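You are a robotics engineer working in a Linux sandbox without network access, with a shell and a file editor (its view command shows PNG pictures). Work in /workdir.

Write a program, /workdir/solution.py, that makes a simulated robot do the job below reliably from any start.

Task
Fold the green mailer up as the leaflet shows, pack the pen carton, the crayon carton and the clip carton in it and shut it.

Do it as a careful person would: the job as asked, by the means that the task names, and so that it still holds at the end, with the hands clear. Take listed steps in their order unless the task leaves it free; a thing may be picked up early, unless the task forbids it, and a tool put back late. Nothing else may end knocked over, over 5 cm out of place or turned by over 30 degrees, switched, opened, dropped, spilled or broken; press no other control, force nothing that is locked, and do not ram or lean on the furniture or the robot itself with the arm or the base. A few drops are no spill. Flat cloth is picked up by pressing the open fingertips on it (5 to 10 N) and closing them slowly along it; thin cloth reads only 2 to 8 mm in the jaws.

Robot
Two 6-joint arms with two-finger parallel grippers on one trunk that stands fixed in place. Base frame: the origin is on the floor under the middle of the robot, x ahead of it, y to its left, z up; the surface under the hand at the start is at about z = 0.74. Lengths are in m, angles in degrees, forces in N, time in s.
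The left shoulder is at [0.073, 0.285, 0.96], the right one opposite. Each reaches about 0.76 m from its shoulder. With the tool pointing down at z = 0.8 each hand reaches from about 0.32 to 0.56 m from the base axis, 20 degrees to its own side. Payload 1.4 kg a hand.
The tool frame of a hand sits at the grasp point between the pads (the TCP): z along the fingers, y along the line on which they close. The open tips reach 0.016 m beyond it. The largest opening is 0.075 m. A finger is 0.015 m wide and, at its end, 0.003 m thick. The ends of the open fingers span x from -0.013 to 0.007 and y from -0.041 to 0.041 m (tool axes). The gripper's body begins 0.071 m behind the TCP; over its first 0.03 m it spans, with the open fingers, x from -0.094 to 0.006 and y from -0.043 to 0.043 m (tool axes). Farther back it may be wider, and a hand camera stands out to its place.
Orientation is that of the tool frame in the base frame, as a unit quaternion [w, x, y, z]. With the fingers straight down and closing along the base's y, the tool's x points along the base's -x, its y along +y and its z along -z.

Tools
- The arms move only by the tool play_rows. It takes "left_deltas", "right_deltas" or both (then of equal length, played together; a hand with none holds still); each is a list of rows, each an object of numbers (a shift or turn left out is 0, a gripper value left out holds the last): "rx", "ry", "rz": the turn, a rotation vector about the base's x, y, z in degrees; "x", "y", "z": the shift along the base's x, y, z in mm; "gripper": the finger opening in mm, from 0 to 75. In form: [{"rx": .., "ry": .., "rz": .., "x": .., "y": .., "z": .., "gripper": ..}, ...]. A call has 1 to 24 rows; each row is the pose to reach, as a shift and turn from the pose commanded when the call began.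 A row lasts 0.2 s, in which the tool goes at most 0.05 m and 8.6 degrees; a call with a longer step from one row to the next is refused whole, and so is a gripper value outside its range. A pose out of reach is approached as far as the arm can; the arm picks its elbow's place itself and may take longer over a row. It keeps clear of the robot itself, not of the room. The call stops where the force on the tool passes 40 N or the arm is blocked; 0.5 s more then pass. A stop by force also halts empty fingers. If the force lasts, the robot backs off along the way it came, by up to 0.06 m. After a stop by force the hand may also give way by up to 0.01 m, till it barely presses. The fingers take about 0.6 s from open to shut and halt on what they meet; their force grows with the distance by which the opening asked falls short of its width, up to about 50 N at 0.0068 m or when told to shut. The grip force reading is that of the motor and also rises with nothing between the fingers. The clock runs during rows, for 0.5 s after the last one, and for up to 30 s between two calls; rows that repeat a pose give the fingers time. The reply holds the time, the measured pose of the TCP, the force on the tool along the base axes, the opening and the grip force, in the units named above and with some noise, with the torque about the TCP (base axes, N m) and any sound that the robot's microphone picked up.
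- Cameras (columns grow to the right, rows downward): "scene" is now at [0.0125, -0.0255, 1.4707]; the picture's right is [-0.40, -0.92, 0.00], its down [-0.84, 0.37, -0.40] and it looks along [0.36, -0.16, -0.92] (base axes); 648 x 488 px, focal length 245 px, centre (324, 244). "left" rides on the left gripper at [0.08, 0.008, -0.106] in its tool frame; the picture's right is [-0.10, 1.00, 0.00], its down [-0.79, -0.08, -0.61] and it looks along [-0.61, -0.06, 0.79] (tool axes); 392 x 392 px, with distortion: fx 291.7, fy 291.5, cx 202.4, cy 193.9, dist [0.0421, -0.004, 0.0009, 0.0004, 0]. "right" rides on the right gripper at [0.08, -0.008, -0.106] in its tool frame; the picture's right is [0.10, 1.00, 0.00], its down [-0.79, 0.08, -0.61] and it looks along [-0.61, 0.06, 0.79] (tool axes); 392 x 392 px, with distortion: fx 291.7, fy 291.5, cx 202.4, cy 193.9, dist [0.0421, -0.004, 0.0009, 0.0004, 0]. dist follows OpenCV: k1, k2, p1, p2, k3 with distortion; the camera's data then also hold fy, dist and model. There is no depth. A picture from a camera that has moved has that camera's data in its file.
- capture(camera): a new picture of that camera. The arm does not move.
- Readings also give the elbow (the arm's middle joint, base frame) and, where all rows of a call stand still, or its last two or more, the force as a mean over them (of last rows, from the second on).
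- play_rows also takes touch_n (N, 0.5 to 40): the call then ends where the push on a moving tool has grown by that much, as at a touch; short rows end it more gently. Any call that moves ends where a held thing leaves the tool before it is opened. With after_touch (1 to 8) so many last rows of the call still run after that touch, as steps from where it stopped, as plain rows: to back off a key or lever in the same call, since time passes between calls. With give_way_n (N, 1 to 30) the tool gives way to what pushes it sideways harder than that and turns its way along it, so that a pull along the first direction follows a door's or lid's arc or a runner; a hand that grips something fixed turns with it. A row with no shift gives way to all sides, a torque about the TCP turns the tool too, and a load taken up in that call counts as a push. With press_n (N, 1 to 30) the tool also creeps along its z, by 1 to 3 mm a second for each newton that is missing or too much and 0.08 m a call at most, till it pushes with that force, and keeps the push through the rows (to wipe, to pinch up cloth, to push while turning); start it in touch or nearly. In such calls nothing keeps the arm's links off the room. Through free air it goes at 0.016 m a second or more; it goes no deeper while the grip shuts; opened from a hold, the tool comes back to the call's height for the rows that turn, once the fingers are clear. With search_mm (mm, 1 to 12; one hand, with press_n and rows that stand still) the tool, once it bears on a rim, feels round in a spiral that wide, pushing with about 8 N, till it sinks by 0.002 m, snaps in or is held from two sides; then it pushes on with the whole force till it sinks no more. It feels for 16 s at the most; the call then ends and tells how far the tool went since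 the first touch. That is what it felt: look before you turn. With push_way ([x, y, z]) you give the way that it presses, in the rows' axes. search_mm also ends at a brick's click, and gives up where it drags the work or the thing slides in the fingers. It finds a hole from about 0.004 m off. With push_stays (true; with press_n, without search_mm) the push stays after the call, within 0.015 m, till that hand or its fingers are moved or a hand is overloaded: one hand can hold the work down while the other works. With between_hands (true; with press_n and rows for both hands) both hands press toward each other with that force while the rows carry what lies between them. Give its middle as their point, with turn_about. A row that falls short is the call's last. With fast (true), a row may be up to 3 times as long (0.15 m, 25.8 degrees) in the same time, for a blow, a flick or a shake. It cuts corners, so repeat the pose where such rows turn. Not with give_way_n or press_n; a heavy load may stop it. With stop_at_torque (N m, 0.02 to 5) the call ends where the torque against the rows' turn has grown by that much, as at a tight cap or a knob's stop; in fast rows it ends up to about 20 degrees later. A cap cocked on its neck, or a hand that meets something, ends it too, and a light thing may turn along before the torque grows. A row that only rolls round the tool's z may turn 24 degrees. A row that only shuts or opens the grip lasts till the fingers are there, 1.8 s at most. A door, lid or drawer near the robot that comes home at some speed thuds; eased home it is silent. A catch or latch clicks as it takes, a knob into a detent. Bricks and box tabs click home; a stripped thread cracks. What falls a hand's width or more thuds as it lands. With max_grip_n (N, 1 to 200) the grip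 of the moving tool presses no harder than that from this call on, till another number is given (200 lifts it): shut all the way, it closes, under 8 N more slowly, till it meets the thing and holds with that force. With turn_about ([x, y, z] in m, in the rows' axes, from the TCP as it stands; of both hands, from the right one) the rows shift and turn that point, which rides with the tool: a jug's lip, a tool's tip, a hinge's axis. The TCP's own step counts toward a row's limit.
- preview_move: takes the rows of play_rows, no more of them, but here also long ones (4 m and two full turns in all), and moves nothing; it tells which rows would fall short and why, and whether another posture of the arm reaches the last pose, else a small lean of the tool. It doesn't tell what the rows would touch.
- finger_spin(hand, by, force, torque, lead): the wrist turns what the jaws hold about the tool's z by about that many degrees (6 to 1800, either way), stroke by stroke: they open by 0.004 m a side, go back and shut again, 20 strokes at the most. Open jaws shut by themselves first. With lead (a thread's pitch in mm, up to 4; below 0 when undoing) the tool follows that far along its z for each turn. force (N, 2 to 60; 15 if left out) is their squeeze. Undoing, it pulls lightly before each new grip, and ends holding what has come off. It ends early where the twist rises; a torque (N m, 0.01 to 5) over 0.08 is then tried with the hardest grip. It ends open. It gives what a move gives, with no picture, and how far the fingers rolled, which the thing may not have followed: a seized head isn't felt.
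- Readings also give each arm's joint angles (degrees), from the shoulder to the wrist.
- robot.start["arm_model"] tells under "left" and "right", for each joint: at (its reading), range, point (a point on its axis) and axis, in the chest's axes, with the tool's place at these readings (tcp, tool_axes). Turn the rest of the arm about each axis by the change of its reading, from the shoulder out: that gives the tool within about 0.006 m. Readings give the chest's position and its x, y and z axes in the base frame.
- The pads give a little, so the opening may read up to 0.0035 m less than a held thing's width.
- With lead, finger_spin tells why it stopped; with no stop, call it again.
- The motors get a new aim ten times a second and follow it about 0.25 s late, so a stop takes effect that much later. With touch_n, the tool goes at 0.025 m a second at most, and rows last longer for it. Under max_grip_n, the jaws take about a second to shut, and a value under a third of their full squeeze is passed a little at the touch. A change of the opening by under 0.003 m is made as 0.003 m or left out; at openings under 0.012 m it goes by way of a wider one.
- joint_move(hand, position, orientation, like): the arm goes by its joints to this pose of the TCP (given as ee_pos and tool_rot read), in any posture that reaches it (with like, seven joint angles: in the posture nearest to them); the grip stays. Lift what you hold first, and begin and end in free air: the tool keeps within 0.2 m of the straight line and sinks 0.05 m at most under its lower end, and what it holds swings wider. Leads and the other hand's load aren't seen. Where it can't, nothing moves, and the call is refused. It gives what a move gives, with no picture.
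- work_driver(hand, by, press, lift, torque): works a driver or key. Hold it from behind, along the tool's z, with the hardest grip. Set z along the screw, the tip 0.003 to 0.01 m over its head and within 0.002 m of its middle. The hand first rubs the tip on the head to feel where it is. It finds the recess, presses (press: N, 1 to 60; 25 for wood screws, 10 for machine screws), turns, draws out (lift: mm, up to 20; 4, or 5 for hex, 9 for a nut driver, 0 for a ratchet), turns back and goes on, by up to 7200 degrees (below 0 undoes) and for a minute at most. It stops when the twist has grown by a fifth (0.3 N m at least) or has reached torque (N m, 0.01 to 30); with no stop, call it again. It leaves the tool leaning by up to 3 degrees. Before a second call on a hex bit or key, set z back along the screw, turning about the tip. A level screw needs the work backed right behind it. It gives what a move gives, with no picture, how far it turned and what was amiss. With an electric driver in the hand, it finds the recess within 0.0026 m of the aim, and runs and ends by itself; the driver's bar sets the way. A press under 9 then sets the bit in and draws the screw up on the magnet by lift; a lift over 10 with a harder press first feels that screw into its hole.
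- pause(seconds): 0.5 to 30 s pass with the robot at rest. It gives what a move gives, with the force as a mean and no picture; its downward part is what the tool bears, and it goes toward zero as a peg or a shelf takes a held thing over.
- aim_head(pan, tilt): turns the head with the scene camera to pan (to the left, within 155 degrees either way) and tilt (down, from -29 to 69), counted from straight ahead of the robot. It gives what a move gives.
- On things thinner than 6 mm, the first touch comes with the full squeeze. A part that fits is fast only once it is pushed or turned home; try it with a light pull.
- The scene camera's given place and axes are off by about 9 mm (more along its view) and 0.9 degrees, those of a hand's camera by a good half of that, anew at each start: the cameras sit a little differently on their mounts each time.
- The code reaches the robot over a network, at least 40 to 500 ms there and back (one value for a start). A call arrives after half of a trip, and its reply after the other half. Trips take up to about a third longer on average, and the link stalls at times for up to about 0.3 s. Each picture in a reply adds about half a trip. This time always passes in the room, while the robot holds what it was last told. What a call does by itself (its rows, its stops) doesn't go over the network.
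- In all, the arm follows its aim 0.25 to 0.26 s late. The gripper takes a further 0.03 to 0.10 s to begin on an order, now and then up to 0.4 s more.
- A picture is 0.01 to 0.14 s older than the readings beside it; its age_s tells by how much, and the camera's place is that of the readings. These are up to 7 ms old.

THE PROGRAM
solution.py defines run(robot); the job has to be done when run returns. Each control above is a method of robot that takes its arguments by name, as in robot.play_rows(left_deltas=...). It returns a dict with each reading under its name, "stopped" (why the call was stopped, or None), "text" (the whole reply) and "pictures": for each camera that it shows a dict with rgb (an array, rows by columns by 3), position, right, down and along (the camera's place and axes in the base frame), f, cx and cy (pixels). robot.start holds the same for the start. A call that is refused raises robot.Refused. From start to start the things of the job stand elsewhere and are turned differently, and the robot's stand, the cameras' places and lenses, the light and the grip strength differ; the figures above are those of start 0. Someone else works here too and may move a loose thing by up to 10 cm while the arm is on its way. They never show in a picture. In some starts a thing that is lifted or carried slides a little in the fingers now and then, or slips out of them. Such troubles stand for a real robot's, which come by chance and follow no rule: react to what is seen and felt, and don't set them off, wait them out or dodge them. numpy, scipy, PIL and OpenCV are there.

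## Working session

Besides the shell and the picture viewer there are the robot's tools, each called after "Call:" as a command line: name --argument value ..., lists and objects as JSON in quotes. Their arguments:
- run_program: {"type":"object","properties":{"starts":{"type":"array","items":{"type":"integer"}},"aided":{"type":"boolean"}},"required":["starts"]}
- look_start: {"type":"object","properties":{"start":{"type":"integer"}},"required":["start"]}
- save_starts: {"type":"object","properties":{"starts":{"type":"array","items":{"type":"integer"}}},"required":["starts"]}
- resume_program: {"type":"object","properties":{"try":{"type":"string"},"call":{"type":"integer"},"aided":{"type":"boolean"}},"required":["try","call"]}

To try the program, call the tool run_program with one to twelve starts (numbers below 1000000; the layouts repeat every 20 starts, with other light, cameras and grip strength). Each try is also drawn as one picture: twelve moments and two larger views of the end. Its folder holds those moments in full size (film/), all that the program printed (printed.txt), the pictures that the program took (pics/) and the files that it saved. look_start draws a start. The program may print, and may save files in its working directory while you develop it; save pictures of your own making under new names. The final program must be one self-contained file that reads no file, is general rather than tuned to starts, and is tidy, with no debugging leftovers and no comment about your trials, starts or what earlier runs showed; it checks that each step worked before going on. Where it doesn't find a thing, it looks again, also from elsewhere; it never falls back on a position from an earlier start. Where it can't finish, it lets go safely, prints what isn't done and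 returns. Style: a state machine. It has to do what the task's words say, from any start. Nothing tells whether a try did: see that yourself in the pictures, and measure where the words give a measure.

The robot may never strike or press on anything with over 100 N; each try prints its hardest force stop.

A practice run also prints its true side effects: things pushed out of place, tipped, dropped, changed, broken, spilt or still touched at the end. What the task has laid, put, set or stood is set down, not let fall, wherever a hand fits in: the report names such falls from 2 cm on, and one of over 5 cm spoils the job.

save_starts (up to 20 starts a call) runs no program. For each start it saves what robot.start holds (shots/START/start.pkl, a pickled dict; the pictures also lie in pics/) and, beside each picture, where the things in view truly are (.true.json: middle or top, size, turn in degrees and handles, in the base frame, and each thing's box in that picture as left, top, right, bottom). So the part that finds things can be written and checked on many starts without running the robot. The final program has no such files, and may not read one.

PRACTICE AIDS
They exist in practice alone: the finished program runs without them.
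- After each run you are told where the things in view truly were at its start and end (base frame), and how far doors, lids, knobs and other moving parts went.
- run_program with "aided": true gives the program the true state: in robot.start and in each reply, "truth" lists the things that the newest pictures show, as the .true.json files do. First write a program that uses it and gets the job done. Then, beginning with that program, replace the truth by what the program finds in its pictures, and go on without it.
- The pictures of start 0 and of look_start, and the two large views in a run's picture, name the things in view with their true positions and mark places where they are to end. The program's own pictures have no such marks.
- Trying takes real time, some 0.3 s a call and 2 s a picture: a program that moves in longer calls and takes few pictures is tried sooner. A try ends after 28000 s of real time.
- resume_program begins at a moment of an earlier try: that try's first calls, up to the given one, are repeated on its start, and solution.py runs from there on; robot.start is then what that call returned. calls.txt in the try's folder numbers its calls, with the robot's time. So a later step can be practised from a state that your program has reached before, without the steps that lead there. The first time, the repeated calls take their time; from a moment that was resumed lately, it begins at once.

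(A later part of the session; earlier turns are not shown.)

```bash
cd /workdir; ls; ls src dev; wc -l src/*.py
```

```text
dev
pics
runs
shots
solution.py
src
start0
v
dev:
base.py
c1.py
c2.py
c3.py
c4.py
calib0.pkl
calib0.py
chk.py
e1.py
e2.py
e3.py
e4.py
e5.py
e6.py
e7.py
e8.py
fitko.py
g1.py
geo.py
harness.py
k0.py
k1.py
k10.py
k11.py
k12.py
k2.py
k3.py
k4.py
k5.py
k6.py
k7.py
k8.py
k9.py
kin.py
ko.npy
lib0.py
lib1.py
lib2.py
mk.py
mk2.py
model.py
o.sh
rect.py
sheet.py
show.py
src_v1
src_v2
stages.py
t.py
top.py
top2.py
true_poses.npy
viz.py
w1.py
w2.py
w3.py
w3_latch.py
x1.py
x2.py
x3.py
x4.py
x5.py
y1.py
y2.py
y3.py
y4.py
y5.py
z1.py
z10.py
z11.py
z12.py
z13.py
z14.py
z15.py
z16.py
z17.py
z2.py
z3.py
z4.py
z5.py
z6.py
z7.py
z8.py
z9.py

src:
a_geo.py
b_model.py
c_sight.py
d_hands.py
e_steps.py
f_walls.py
g_sides.py
  121 src/a_geo.py
  140 src/b_model.py
  270 src/c_sight.py
  205 src/d_hands.py
  173 src/e_steps.py
  108 src/f_walls.py
  107 src/g_sides.py
 1124 total
```

```bash
cd /workdir; cat src/a_geo.py src/b_model.py
```

```text
"""Fold the green mailer, pack the three cartons in it and shut it.

Lengths are in mm and angles in degrees, except joint angles (rad). Work is
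planned in the mailer's frame: u from the front wall toward the lid, v to the
left, z up from the table.
"""
import cv2
import numpy as np
from scipy.ndimage import map_coordinates
from scipy.spatial.transform import Rotation

TABLE_Z = 740.0
HANDS = ('left', 'right')
SIDE = {'left': 1, 'right': -1}
OTHER = {'left': 'right', 'right': 'left'}
UP = np.array([0.0, 0.0, 1.0])


class Trouble(Exception):
    """A step cannot go on as planned."""


# ------------------------------------------------------------------ geometry

def vec(*values):
    return np.array(values, float)


def unit(v):
    return v / (np.linalg.norm(v, axis=-1, keepdims=True) + 1e-12)


def spin(rotvec):
    """Rotation matrix of a rotation vector in rad."""
    return cv2.Rodrigues(np.array(rotvec, float))[0]


def turn(*rotvec):
    """Rotation matrix of a rotation vector in degrees."""
    return spin(np.radians(rotvec))


def rotvec(R):
    return Rotation.from_matrix(R).as_rotvec()


def aim(yaw=0.0, ahead=0.0, left=0.0):
    """Tool axes with the fingers down, yawed, then tipped toward +u and +v."""
    return turn(left, -ahead, 0) @ turn(0, 0, yaw) @ np.diag([-1.0, 1.0, -1.0])


def twist_about(axes, points):
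    """Twists (shift, turn) of unit turns about these axes through these points."""
    return np.hstack([np.cross(points, axes), axes])


def twist_along(axes):
    return np.hstack([axes, np.zeros_like(axes)])


# ------------------------------------------------------------ arm kinematics

JOINT_AT = vec([0, 0, 0], [20, 0, 0], [20, 0, 264], [-40, 0, 509], [-40, 0, 583], [-40, 0, 618.3])
TCP_AT = vec(4, 0, 749.4)
JOINT_ZERO = np.radians([0, 0, 0, 0, 90, 0])
JOINT_MIN = np.radians([-148, -88, 2, -88, 2, -118])
JOINT_MAX = np.radians([173, 118, 175, 88, 178, 118])
JOINT_STIFFNESS = vec(80, 80, 80, 10, 10, 10) * 1000        # N mm / rad
JOINT_DRAG = np.radians([0.2, 0.62, 0.4, 0.27, 0.36, 0.25])  # lag due to friction
TIP = vec(0, 0, 16)


def forward(hand, q):
    """TCP, tool axes, and a point and the direction of each joint's axis."""
    s = -SIDE[hand]
    local = vec([0, 0, s], [0, 1, 0], [0, 1, 0], [0, 1, 0], [s, 0, 0], [0, 0, s])
    R, t = np.eye(3), vec(60, -300 * s, 960)
    points, axes = [], []
    for at, axis, angle in zip(JOINT_AT, local, q - JOINT_ZERO):
        points.append(R @ at + t)
        axes.append(R @ axis)
        R = R @ spin(axis * angle)
        t = points[-1] - R @ at
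    return R @ TCP_AT + t, R, np.array(points), np.array(axes)


def inverse(hand, p, R, q):
    """Joint angles near q that bring the TCP to (p, R), and the miss in mm."""
    for _ in range(40):
        p_now, R_now, points, axes = forward(hand, q)
        miss = np.r_[p - p_now, 200 * rotvec(R @ R_now.T)]
        if np.linalg.norm(miss) < 0.02:
            break
        J = np.vstack([np.cross(axes, p_now - points).T, 200 * axes.T])
        step = np.linalg.solve(J.T @ J + 100 * np.eye(6), J.T @ miss)
        q = np.clip(q + step * min(1, 0.4 / np.abs(step).max()), JOINT_MIN, JOINT_MAX)
    return q, np.linalg.norm(miss)


def levers(hand, q, point):
    """How this point of the tool moves with each joint."""
    p, R, points, axes = forward(hand, q)
    return np.cross(axes, p + R @ point - points)


def compliance(hand, q, point):
    """How far this point of the tool gives per newton."""
    J = levers(hand, q, point)
    return J.T @ (J / JOINT_STIFFNESS[:, None])


def read_pose(reply, hand):
    w, x, y, z = reply[hand + '_tool_rot']
    return 1000 * vec(*reply[hand + '_ee_pos']), Rotation.from_quat([x, y, z, w]).as_matrix()


def read_joints(reply, hand):
    q = np.radians(np.delete(reply[hand + '_joint angles'], 2))
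    return inverse(hand, *read_pose(reply, hand), q)[0]


# ---------------------------------------------------------------- the mailer

BOARD = 3.0


def cut_pattern():
    """Panel name -> (parent, point on its hinge, hinge axis, outline when flat)."""
    notch = [(-129.3 + 10 * np.sin(a), 10 * np.cos(a)) for a in np.linspace(0, np.pi, 5)]
    corner = [(285, 87), (295, 84.3), (302.3, 77), (305, 67)]
    panels = {
        'base': (None, None, None, [(-56.5, -103.4), (56.5, -103.4), (56.5, 103.4), (-56.5, 103.4)]),
        'front wall': ('base', (-56.5, 0), (0, 1),
                       [(-56.5, -100), (-56.5, 100), (-129.3, 100)] + notch + [(-129.3, -100)]),
        'back wall': ('base', (56.5, 0), (0, -1), [(56.5, -100), (129.5, -100), (129.5, 100), (56.5, 100)]),
        'lid': ('back wall', (129.5, 0), (0, -1), [(129.5, -92), (239.3, -92), (239.3, 92), (129.5, 92)]),
        'tuck flap': ('lid', (239.3, 0), (0, -1),
                      [(239.3, -87)] + [(u, -v) for u, v in corner] + corner[::-1] + [(239.3, 87)]),
    }
    ear = [(59.5, 100), (126.7, 100), (126.7, 126.5), (111.3, 150.8), (62.5, 150.8), (59.5, 147)]
    flaps = {
        'front ear': ('front wall', 100, [(-u, v) for u, v in ear]),
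        'back ear': ('back wall', 100, ear),
        'outer wall': ('base', 103.4, [(-57.3, 103.4), (57.3, 103.4), (57.3, 176.4), (-57.3, 176.4)]),
        'wall top': ('{} outer wall', 176.4, [(-53, 176.4), (53, 176.4), (53, 183.1), (-53, 183.1)]),
        'inner wall': ('{} wall top', 183.1, [(-53, 183.1), (53, 183.1), (49.7, 252), (-49.7, 252)]),
        'lid wing': ('lid', 92, [(132, 92), (233, 92), (210, 154.5), (178.5, 154.5), (158, 138), (143, 120), (135, 104)]),
    }
    for side, s in SIDE.items():
        for name, (parent, hinge, outline) in flaps.items():
            panels[f'{side} {name}'] = (parent.format(side), (0, s * hinge), (s, 0),
                                        [(u, s * v) for u, v in outline])
    return panels


PANELS = cut_pattern()
NAMES = list(PANELS)
HINGES = NAMES[1:]


def fold_frames(angles):
    """Panel name -> (R, t) from flat coordinates to the mailer's frame."""
    frames = {'base': (np.eye(3), np.zeros(3))}
    for name in HINGES:
        parent, point, axis, _ = PANELS[name]
        R, c = turn(*vec(*axis, 0) * angles.get(name, 0)), vec(*point, BOARD / 2)
        Rp, tp = frames[parent]
        frames[name] = (Rp @ R, Rp @ (c - R @ c) + tp)
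    return frames


def ride(panel, angles, point, axes):
    """Where a pose fixed to a flat panel is at these hinge angles."""
    R, t = fold_frames(angles)[panel]
    return R @ vec(*point) + t, R @ axes


def panel_map():
    """Index of the panel at each half millimetre of the flat blank, or -1."""
    image = np.full((1400, 1400), -1, np.int16)
    for i, name in enumerate(NAMES):
        cv2.fillPoly(image, [np.int32((np.array(PANELS[name][3]) * 2 + 700) * 16)], i, shift=4)
    return image


PANEL_MAP = panel_map()


def panel_at(points):
    cell = np.clip(np.round(points[..., :2] * 2 + 700), 0, 1399).astype(int)
    return PANEL_MAP[cell[..., 1], cell[..., 0]]


def outline_samples():
    """Points along all panel edges: panel index, place, outward direction."""
    rows = []
    for i, name in enumerate(NAMES):
        corners = np.array(PANELS[name][3], float)
        for a, b in zip(corners, np.roll(corners, -1, 0)):
            length = np.linalg.norm(b - a)
            along = (b - a) / length
            out = vec(along[1], -along[0])
            if panel_at((a + b) / 2 + out) == i:
                out = -out
            for s in np.arange(4, length - 3, 4) if length > 11 else []:
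                p = a + along * s
                if not (abs(p[1]) > 250 and 16 < abs(p[0]) < 44):      # the tabs
                    rows.append([i, *p, BOARD / 2, *out, 0])
    rows = np.array(rows)
    return rows[:, 0].astype(int), rows[:, 1:4], rows[:, 4:7]


def carriers():
    """For each panel, which hinges move it."""
    table = np.zeros((len(NAMES), len(HINGES)))
    for i, name in enumerate(NAMES):
        while name != 'base':
            table[i, HINGES.index(name)] = 1
            name = PANELS[name][0]
    return table


EDGE_PANEL, EDGE_POINT, EDGE_OUT = outline_samples()
CARRIERS = carriers()


class Shape:
    """The mailer at one pose (x, y, yaw in rad) and set of hinge angles."""

    def __init__(self, pose, angles):
        self.origin, self.axes = vec(pose[0], pose[1], TABLE_Z), spin(UP * pose[2])
        frames = fold_frames(angles)
        self.R = np.array([self.axes @ frames[n][0] for n in NAMES])
        self.t = np.array([self.axes @ frames[n][1] + self.origin for n in NAMES])

    def edges(self):
        """Edge points, their outward directions and their panels' normals."""
        R = self.R[EDGE_PANEL]
        return (np.einsum('nij,nj->ni', R, EDGE_POINT) + self.t[EDGE_PANEL],
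                np.einsum('nij,nj->ni', R, EDGE_OUT), R[:, :, 2])

    def twists(self):
        """Twists of the three pose values and of the hinges (per degree)."""
        axes = np.array([R @ vec(*PANELS[n][2], 0) for n, R in zip(HINGES, self.R[1:])])
        points = np.array([R @ vec(*PANELS[n][1], BOARD / 2) + t
                           for n, R, t in zip(HINGES, self.R[1:], self.t[1:])])
        pose = np.vstack([twist_along(np.eye(3)[:2]), twist_about(UP[None], self.origin[None])])
        return pose, np.radians(twist_about(axes, points))

    def hit(self, eye, rays):
        """Index of the first panel that each ray meets (or -1), and how far along."""
        first, reach = np.full(len(rays), -1), np.full(len(rays), np.inf)
        for i, (R, t) in enumerate(zip(self.R, self.t)):
            o, d = R.T @ (eye - t), rays @ R
            for face in (0, BOARD):
                k = (face - o[2]) / np.where(np.abs(d[:, 2]) < 1e-9, 1e-9, d[:, 2])
                met = (k > 0) & (k < reach) & (panel_at(o + k[:, None] * d) == i)
                first[met], reach[met] = i, k[met]
        return first, reach
```

```bash
cd /workdir; cat src/d_hands.py src/e_steps.py
```

```text
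# -------------------------------------------------------------------- moving

class Goal:
    """Where a fingertip is to be (mailer frame), and the force it is to exert.

    finger: 0 for the point between the tips, +1 or -1 for the pad of the finger
    on that side of the tool's y.
    """

    def __init__(self, tip, axes, grip, finger=0, force=(0, 0, 0)):
        self.tip, self.axes, self.grip = vec(*tip), axes, grip
        self.finger, self.force = finger, vec(*force)


class Arm:
    """What one arm was last told: q without, and cmd with the give of its joints."""

    def __init__(self, hand, reply):
        self.hand, self.grip = hand, 1000 * reply[hand + '_gripper_width']
        self.restart(reply)

    def restart(self, reply):
        self.q = read_joints(reply, self.hand)
        self.cmd = read_pose(reply, self.hand)
        self.force, self.drag, self.pressing = np.zeros(3), np.zeros(6), None

    def order(self, q, push):
        """Joint command that reaches q against friction and the joint torques push."""
        self.drag = np.clip(self.drag + (q - self.q) / np.radians(0.25), -1, 1)
        self.q = q
        return np.clip(q + self.drag * JOINT_DRAG + push / JOINT_STIFFNESS, JOINT_MIN, JOINT_MAX)


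class Hands:
    """Both arms, moved in the mailer's frame with the calibration applied."""
    ROW_S = 0.2
    MAX_GIVE = 27.0

    def __init__(self, robot, sight):
        self.robot, self.sight, self.reply = robot, sight, robot.start
        self.arms = {hand: Arm(hand, robot.start) for hand in HANDS}
        self.sounds = []

    def joints(self):
        return {hand: read_joints(self.reply, hand) for hand in HANDS}

    def frame(self):
        return vec(*self.sight.pose[:2], TABLE_Z), spin(UP * self.sight.pose[2])

    def tool(self, hand, planned=False):
        """The TCP and the tool's axes in the mailer's frame."""
        q = self.arms[hand].q if planned else read_joints(self.reply, hand)
        p, R = forward(hand, q + self.sight.offsets(hand))[:2]
        origin, axes = self.frame()
        return axes.T @ (p - origin), axes.T @ R

    def tip(self, hand, finger=0):
        p, R = self.tool(hand)
        return p + R @ (TIP + vec(0, finger * self.opening(hand) / 2, 0))

    def opening(self, hand):
        return 1000 * self.reply[hand + '_gripper_width']

    def solve(self, hand, tip, R, point, q):
        origin, axes = self.frame()
        offsets = self.sight.offsets(hand)
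        q, miss = inverse(hand, origin + axes @ (tip - R @ point), axes @ R, q + offsets)
        if miss > 3:
            raise Trouble(f'the {hand} hand cannot reach {np.round(tip)}: {np.degrees(q).round()}')
        return q - offsets

    def posture(self, hand, goal):
        point = TIP + vec(0, goal.finger * goal.grip / 2, 0)
        seed = np.radians([20, 35, 85, 60, 90, 0])
        return self.solve(hand, goal.tip, goal.axes, point, seed)

    def torques(self, hand, q, point, force):
        """Joint torques of a force at this point of the tool, limited by the arm's give."""
        force, sinking = self.frame()[1] @ force, compliance(hand, q, point)[2]
        excess = max(0, -sinking @ force - self.MAX_GIVE)
        return levers(hand, q, point) @ (force + UP * excess / sinking[2])

    @staticmethod
    def fractions(count, last):
        """Shares of a leg at which its rows lie; the last leg ends gently."""
        shares = list(np.arange(1, count + 1) / count)
        return shares[:-1] + [1 - 0.4 / count, 1 - 0.1 / count, 1] if last and count > 1 else shares

    def move(self, speed=120, rate=30, options=None, **paths):
        """Straight legs through the goals; both hands' legs run in step."""
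        paths = {h: [g] if isinstance(g, Goal) else g for h, g in paths.items()}
        legs = len(next(iter(paths.values())))
        saved = {h: dict(vars(self.arms[h])) for h in paths}
        rows = {h: [] for h in paths}
        try:
            for k in range(legs):
                starts, count = {}, 1
                for hand, goals in paths.items():
                    goal, arm = goals[k], self.arms[hand]
                    p, R = self.tool(hand, planned=True)
                    tip = p + R @ (TIP + vec(0, goal.finger * arm.grip / 2, 0))
                    swing = rotvec(goal.axes @ R.T)
                    starts[hand] = tip, R, swing, arm.grip, arm.force
                    count = max(count, np.linalg.norm(goal.tip - tip) / speed / self.ROW_S,
                                np.degrees(np.linalg.norm(swing)) / rate / self.ROW_S,
                                np.linalg.norm(goal.force - arm.force) / 6)
                for t in self.fractions(int(np.ceil(count - 0.05)), k == legs - 1):
                    for hand, goals in paths.items():
                        goal, arm = goals[k], self.arms[hand]
                        tip, R, swing, grip, force = starts[hand]
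                        arm.grip, arm.force = grip + t * (goal.grip - grip), force + t * (goal.force - force)
                        point = TIP + vec(0, goal.finger * arm.grip / 2, 0)
                        q = self.solve(hand, tip + t * (goal.tip - tip), spin(swing * t) @ R, point, arm.q)
                        rows[hand].append((arm.order(q, self.torques(hand, q, point, arm.force)), arm.grip))
        except Trouble:
            for hand in paths:
                vars(self.arms[hand]).update(saved[hand])
            raise
        self.play(rows, options)

    def press(self, hand, force, grips=()):
        """From a light touch, build up this force at the fingertips and keep it, then go through the grips."""
        arm, force = self.arms[hand], self.frame()[1] @ force
        give = compliance(hand, arm.q, TIP) @ force
        way = arm.pressing = unit(give)
        calls = [[{'gripper': float(grip)} for grip in grips]] if len(grips) else \
            [[{}] * 16] * (1 + int(np.linalg.norm(give) > 105))
        for rows in calls:
            self.send(press_n=float(way @ force), push_way=way.tolist(), push_stays=True, **{hand + '_deltas': rows})
        arm.grip = grips[-1] if len(grips) else arm.grip

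    def ease(self, hand):
        """Take the press back, the way it was built up, till the fingertips come free."""
        arm, level = self.arms[hand], self.tip(hand)[2]
        for _ in range(14):
            step = np.clip(3 * (self.reply[hand + '_ft_force'][2] - 3), 10, 45)
            self.reply = self.robot.play_rows(**{hand + '_deltas': [dict(zip('xyz', (-step * arm.pressing).tolist()))]})
            if self.tip(hand)[2] > level + 7:
                break
        arm.restart(self.reply)

    def resync(self, hand):
        """In free air, bring the robot's command and our record of it together again."""
        reply = self.reply
        self.reply = self.robot.joint_move(hand=hand, position=reply[hand + '_ee_pos'],
                                           orientation=reply[hand + '_tool_rot'], like=reply[hand + '_joint angles'])
        self.arms[hand].restart(reply)

    def swing(self, **paths):
        """Through free air to the goals, by the shortest way of the joints."""
        paths = {h: [g] if isinstance(g, Goal) else g for h, g in paths.items()}
        targets = {h: [self.posture(h, goal) for goal in goals] for h, goals in paths.items()}
        legs = len(next(iter(paths.values())))
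        rows = {h: [] for h in paths}
        for k in range(legs):
            starts, count = {h: self.arms[h].q for h in paths}, 1
            for hand in paths:
                poses = [forward(hand, q)[:2] for q in np.linspace(starts[hand], targets[hand][k], 7)]
                count = max(count, *(6 * self.step_size(a, b) / 0.85 for a, b in zip(poses, poses[1:])))
            for t in self.fractions(int(np.ceil(count)), k == legs - 1):
                for hand in paths:
                    arm = self.arms[hand]
                    arm.grip, arm.force = paths[hand][k].grip, np.zeros(3)
                    q = starts[hand] + t * (targets[hand][k] - starts[hand])
                    rows[hand].append((arm.order(q, 0), arm.grip))
        self.play(rows)

    @staticmethod
    def step_size(a, b):
        """A step between two poses as a share of the longest row allowed."""
        return max(np.linalg.norm(b[0] - a[0]) / 47, np.degrees(np.linalg.norm(rotvec(b[1] @ a[1].T))) / 8.2)

    def play(self, rows, options=None):
        """Play rows of (joint command, opening)."""
        poses, last = {h: [] for h in rows}, {h: self.arms[h].cmd for h in rows}
        for row in zip(*rows.values()):
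            ends = {h: forward(h, q)[:2] for h, (q, _) in zip(rows, row)}
            parts = max(1, int(np.ceil(max(self.step_size(last[h], ends[h]) for h in rows))))
            for h, (_, grip) in zip(rows, row):
                (p, R), swing = last[h], rotvec(ends[h][1] @ last[h][1].T)
                poses[h] += [(p + t * (ends[h][0] - p), spin(swing * t) @ R, grip)
                             for t in np.arange(1, parts + 1) / parts]
            last = ends
        total = len(next(iter(poses.values())))
        for chunk in np.array_split(np.arange(total), int(np.ceil(total / 24))):
            deltas = {}
            for hand in rows:
                arm, deltas[hand + '_deltas'] = self.arms[hand], []
                for p, R, grip in (poses[hand][i] for i in chunk):
                    values = np.r_[p - arm.cmd[0], np.degrees(rotvec(R @ arm.cmd[1].T)), np.clip(grip, 0, 75)]
                    deltas[hand + '_deltas'].append(
                        dict(zip(('x', 'y', 'z', 'rx', 'ry', 'rz', 'gripper'), values.tolist())))
                arm.cmd = poses[hand][chunk[-1]][:2]
            self.send(**deltas, **(options or {}))

    def send(self, **call):
        self.reply = self.robot.play_rows(**call)
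        self.sounds += [str(v) for k, v in self.reply.items() if 'sound' in k or 'heard' in k]
        short = [value for key, value in self.reply.items() if 'out of reach' in key]
        if self.reply['stopped'] or short:
            for arm in self.arms.values():
                arm.restart(self.reply)
            raise Trouble(f'a move was broken off: {self.reply["stopped"] or short[0]}')


# ------------------------------------------------------------------- the job

def mirrored(hand, u, out, z):
    """A point `out` mm from the middle line toward this hand's side."""
    return vec(u, SIDE[hand] * out, z)


def lean(hand, yaw, ahead, inward):
    """Tool axes as given for the right hand, mirrored for the left one."""
    return aim(-SIDE[hand] * yaw, ahead, -SIDE[hand] * inward)


def pointing(way, camera_side):
    """Tool axes with the fingers along `way` and the camera toward `camera_side`."""
    z = unit(vec(*way))
    x = unit(vec(*camera_side) - z * (z @ camera_side))
    return np.c_[x, np.cross(z, x), z]


def blend(x, *knots):
    """Linear interpolation between knots (x, value, ...)."""
    knots = np.array(knots, float)
    return vec(*(np.interp(x, knots[:, 0], column) for column in knots.T[1:]))


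def rest_angle(bent):
    """Where a crease springs back to after it was bent this far."""
    return np.sign(bent) * 0.575 * max(abs(bent) - 12, 0)


def on_wall(hinge, angle, radius, v):
    """A point on a wall that turns about the line u = hinge, and the way it moves there.

    The angle counts from the +u direction upward.
    """
    a = np.radians(angle)
    return vec(hinge + radius * np.cos(a), v, BOARD / 2 + radius * np.sin(a)), vec(-np.sin(a), 0, np.cos(a))


class Job:
    def __init__(self, robot):
        self.robot = robot
        self.sight = Sight(robot.start)
        self.hands = Hands(robot, self.sight)

    def picture(self, camera):
        picture = self.robot.capture(camera=camera)['pictures'][camera]
        return self.sight.view(camera, picture, self.hands.joints())

    def look(self, cameras=('scene',), expect=None, spread=8):
        self.sight.loosen(self.sight.pose.copy())
        self.sight.expect(expect or {}, spread)
        return self.sight.fit([self.picture(c) for c in cameras])

    @staticmethod
    def aside(hand):
        return Goal(mirrored(hand, -40, 260, 170), lean(hand, 70, 0, 30), 75)

    def park(self):
        self.hands.swing(**{h: self.aside(h) for h in HANDS})

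    def survey(self):
        self.sight.loosen((330, -40, 0))
        self.hands.reply = self.robot.aim_head(pan=0, tilt=62)
        self.hands.swing(**{h: Goal(mirrored(h, -40, 330, 200), lean(h, 70, 0, 20), 75) for h in HANDS})
        view = self.picture('scene')
        score, pose = self.sight.search(view, np.radians(np.arange(-32, 33, 4)))
        self.sight.loosen(pose)
        self.sight.fit([view])

    def calibrate(self):
        stations = [((-20, 190, 150), (0, 0, 15)), ((130, 130, 70), (0, 25, 10)), ((10, 230, 60), (0, 0, 10)),
                    ((0, 130, 120), (0, 10, 50)), ((30, 150, 90), (-70, 0, 45)), ((-60, 130, 60), (90, 10, 10)),
                    ((0, 150, 70), (80, 10, 30))]
        shots = []
        for place, tilt in stations:
            self.hands.swing(**{h: Goal(mirrored(h, *place), lean(h, *tilt), 75) for h in HANDS})
            shots.append([self.picture(h) for h in HANDS])
        for k, hand in enumerate(HANDS):
            self.sight.fit_fingertips(hand, [views[k] for views in shots], self.hands.opening(hand))
        self.sight.fit(shots[0], (30, 25, 20, 14, 10, 7, 5, 4, 3))
        for views in shots[1:]:
            self.sight.fit(views)

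    def hold(self, hand, u, out, tilt, force=20, brace=(0, 0)):
        axes, spot = lean(hand, *tilt), mirrored(hand, u, out, BOARD)
        self.hands.swing(**{hand: Goal(spot + 120 * UP, axes, 0)})
        self.hands.move(**{hand: Goal(spot + 8 * UP, axes, 0)})
        self.hands.move(**{hand: [Goal(spot, axes, 0), Goal(spot, axes, 0, force=-8 * UP)]}, speed=25)
        self.hands.press(hand, vec(*brace, -force))

    def unhold(self, hand, *way):
        """Let go of the mailer, leaving straight up or by way of these points."""
        self.hands.ease(hand)
        if way:
            axes = self.hands.tool(hand)[1]
            self.hands.move(**{hand: [Goal(point, axes, 0) for point in way]})
        else:
            self.lift(hand, height=120)
        self.hands.resync(hand)

    def lift(self, *hands, height=110):
        paths = {}
        for hand in hands:
            p, R = self.hands.tool(hand, planned=True)
            tip, grip = p + R @ TIP, self.hands.arms[hand].grip
            paths[hand] = [Goal(tip, R, grip), Goal(tip + 8 * UP, R, grip), Goal((*tip[:2], height), R, grip)]
        self.hands.move(**paths)

    def drag(self, pose, press=4.0, friction=0.45):
        origin, axes = self.hands.frame()
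        shift, yaw = axes.T @ (vec(*pose[:2], TABLE_Z) - origin), pose[2] - self.sight.pose[2]
        spots = {hand: mirrored(hand, -10, 95, BOARD) for hand in HANDS}
        tilt = {hand: lean(hand, 80, 5, 15) for hand in HANDS}
        self.hands.swing(**{h: Goal(spots[h] + 100 * UP, tilt[h], 0) for h in HANDS})
        self.hands.move(**{h: Goal(spots[h] + 8 * UP, tilt[h], 0) for h in HANDS})
        self.hands.move(**{h: [Goal(spots[h], tilt[h], 0), Goal(spots[h], tilt[h], 0, force=-press * UP)]
                           for h in HANDS}, speed=25)
        ends = {h: spin(UP * yaw) @ (self.hands.tip(h) * (1, 1, 0) + BOARD * UP) + shift for h in HANDS}
        for _ in range(3):
            misses = {h: (ends[h] - self.hands.tip(h)) * (1, 1, 0) for h in HANDS}
            if max(np.linalg.norm(miss) for miss in misses.values()) < 8:
                break
            self.hands.move(**{h: Goal(ends[h], spin(UP * yaw) @ tilt[h], 0,
                                       force=press * (friction * miss / max(np.linalg.norm(miss), 8) - UP))
                               for h, miss in misses.items()}, speed=80)
            friction += 0.1
        self.lift(*HANDS)
        self.sight.loosen(pose)

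    def sweep(self, hand, goal_at, start, end, step=18, most=6.0):
        """Push a flap from angle to angle, following it and pushing harder where it stalls.

        goal_at(angle, extra) is the finger's goal with `extra` newtons more than usual.
        """
        angles = np.arange(start - 30, end + 20, 1.0)
        tips = np.array([goal_at(a, 0).tip for a in angles])
        angle, extra = start, 0.0
        for _ in range(int((end - start) / step) + 7):
            aimed = min(angle + step, end + 2)
            goal = goal_at(aimed, extra)
            self.hands.move(**{hand: goal}, speed=80)
            angle = angles[np.linalg.norm(tips - self.hands.tip(hand, goal.finger), axis=1).argmin()]
            self.note(f'  a{angle:.0f}/{aimed:.0f}+{extra:.1f}', hand, goal.finger, ('scene',))
            if angle > end - 3:
                break
            extra = np.clip(extra + 0.15 * (aimed - angle - 2), -2, most)
        return angle

    def peel(self, hand, edge, inward, length, axes, grip, top=45, push=6.5, lift=2.5):
        """Lift a flat flap by the friction of a finger that is pushed against its edge."""
        edge, d = vec(*edge, 0), vec(*inward, 0)
        finger = -int(np.sign(axes[:, 1] @ d))

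        def go(*steps, **how):
            self.hands.move(**{hand: [Goal(tip, axes, grip, finger, force) for tip, force in steps]}, **how)
            return self.hands.tip(hand, finger)
        free, start = np.zeros(3), edge - 7 * d
        go((start - 3 * d + 40 * UP, free), (start + 8 * UP, free))
        edge[2] = go((start, free), (start, -2 * UP), speed=25)[2]
        self.note('landed', hand, finger)
        go(*[(edge + 2 * d, 0.4 * push * d - 2 * UP)] * 2)
        self.note('slid', hand, finger)
        edge = go(*[(edge + 2 * d, push * d - 2.5 * UP)] * 2)
        self.note('engaged', hand, finger)
        path = []
        for t in np.radians(np.arange(7.5, top + 1, 7.5)):
            out, up = -d * np.cos(t) + UP * np.sin(t), d * np.sin(t) + UP * np.cos(t)
            path.append((edge + length * d + length * out, -push * out + lift * up))
        tip = go(*path)
        self.note('peeled', hand, finger)
        return tip, finger
```

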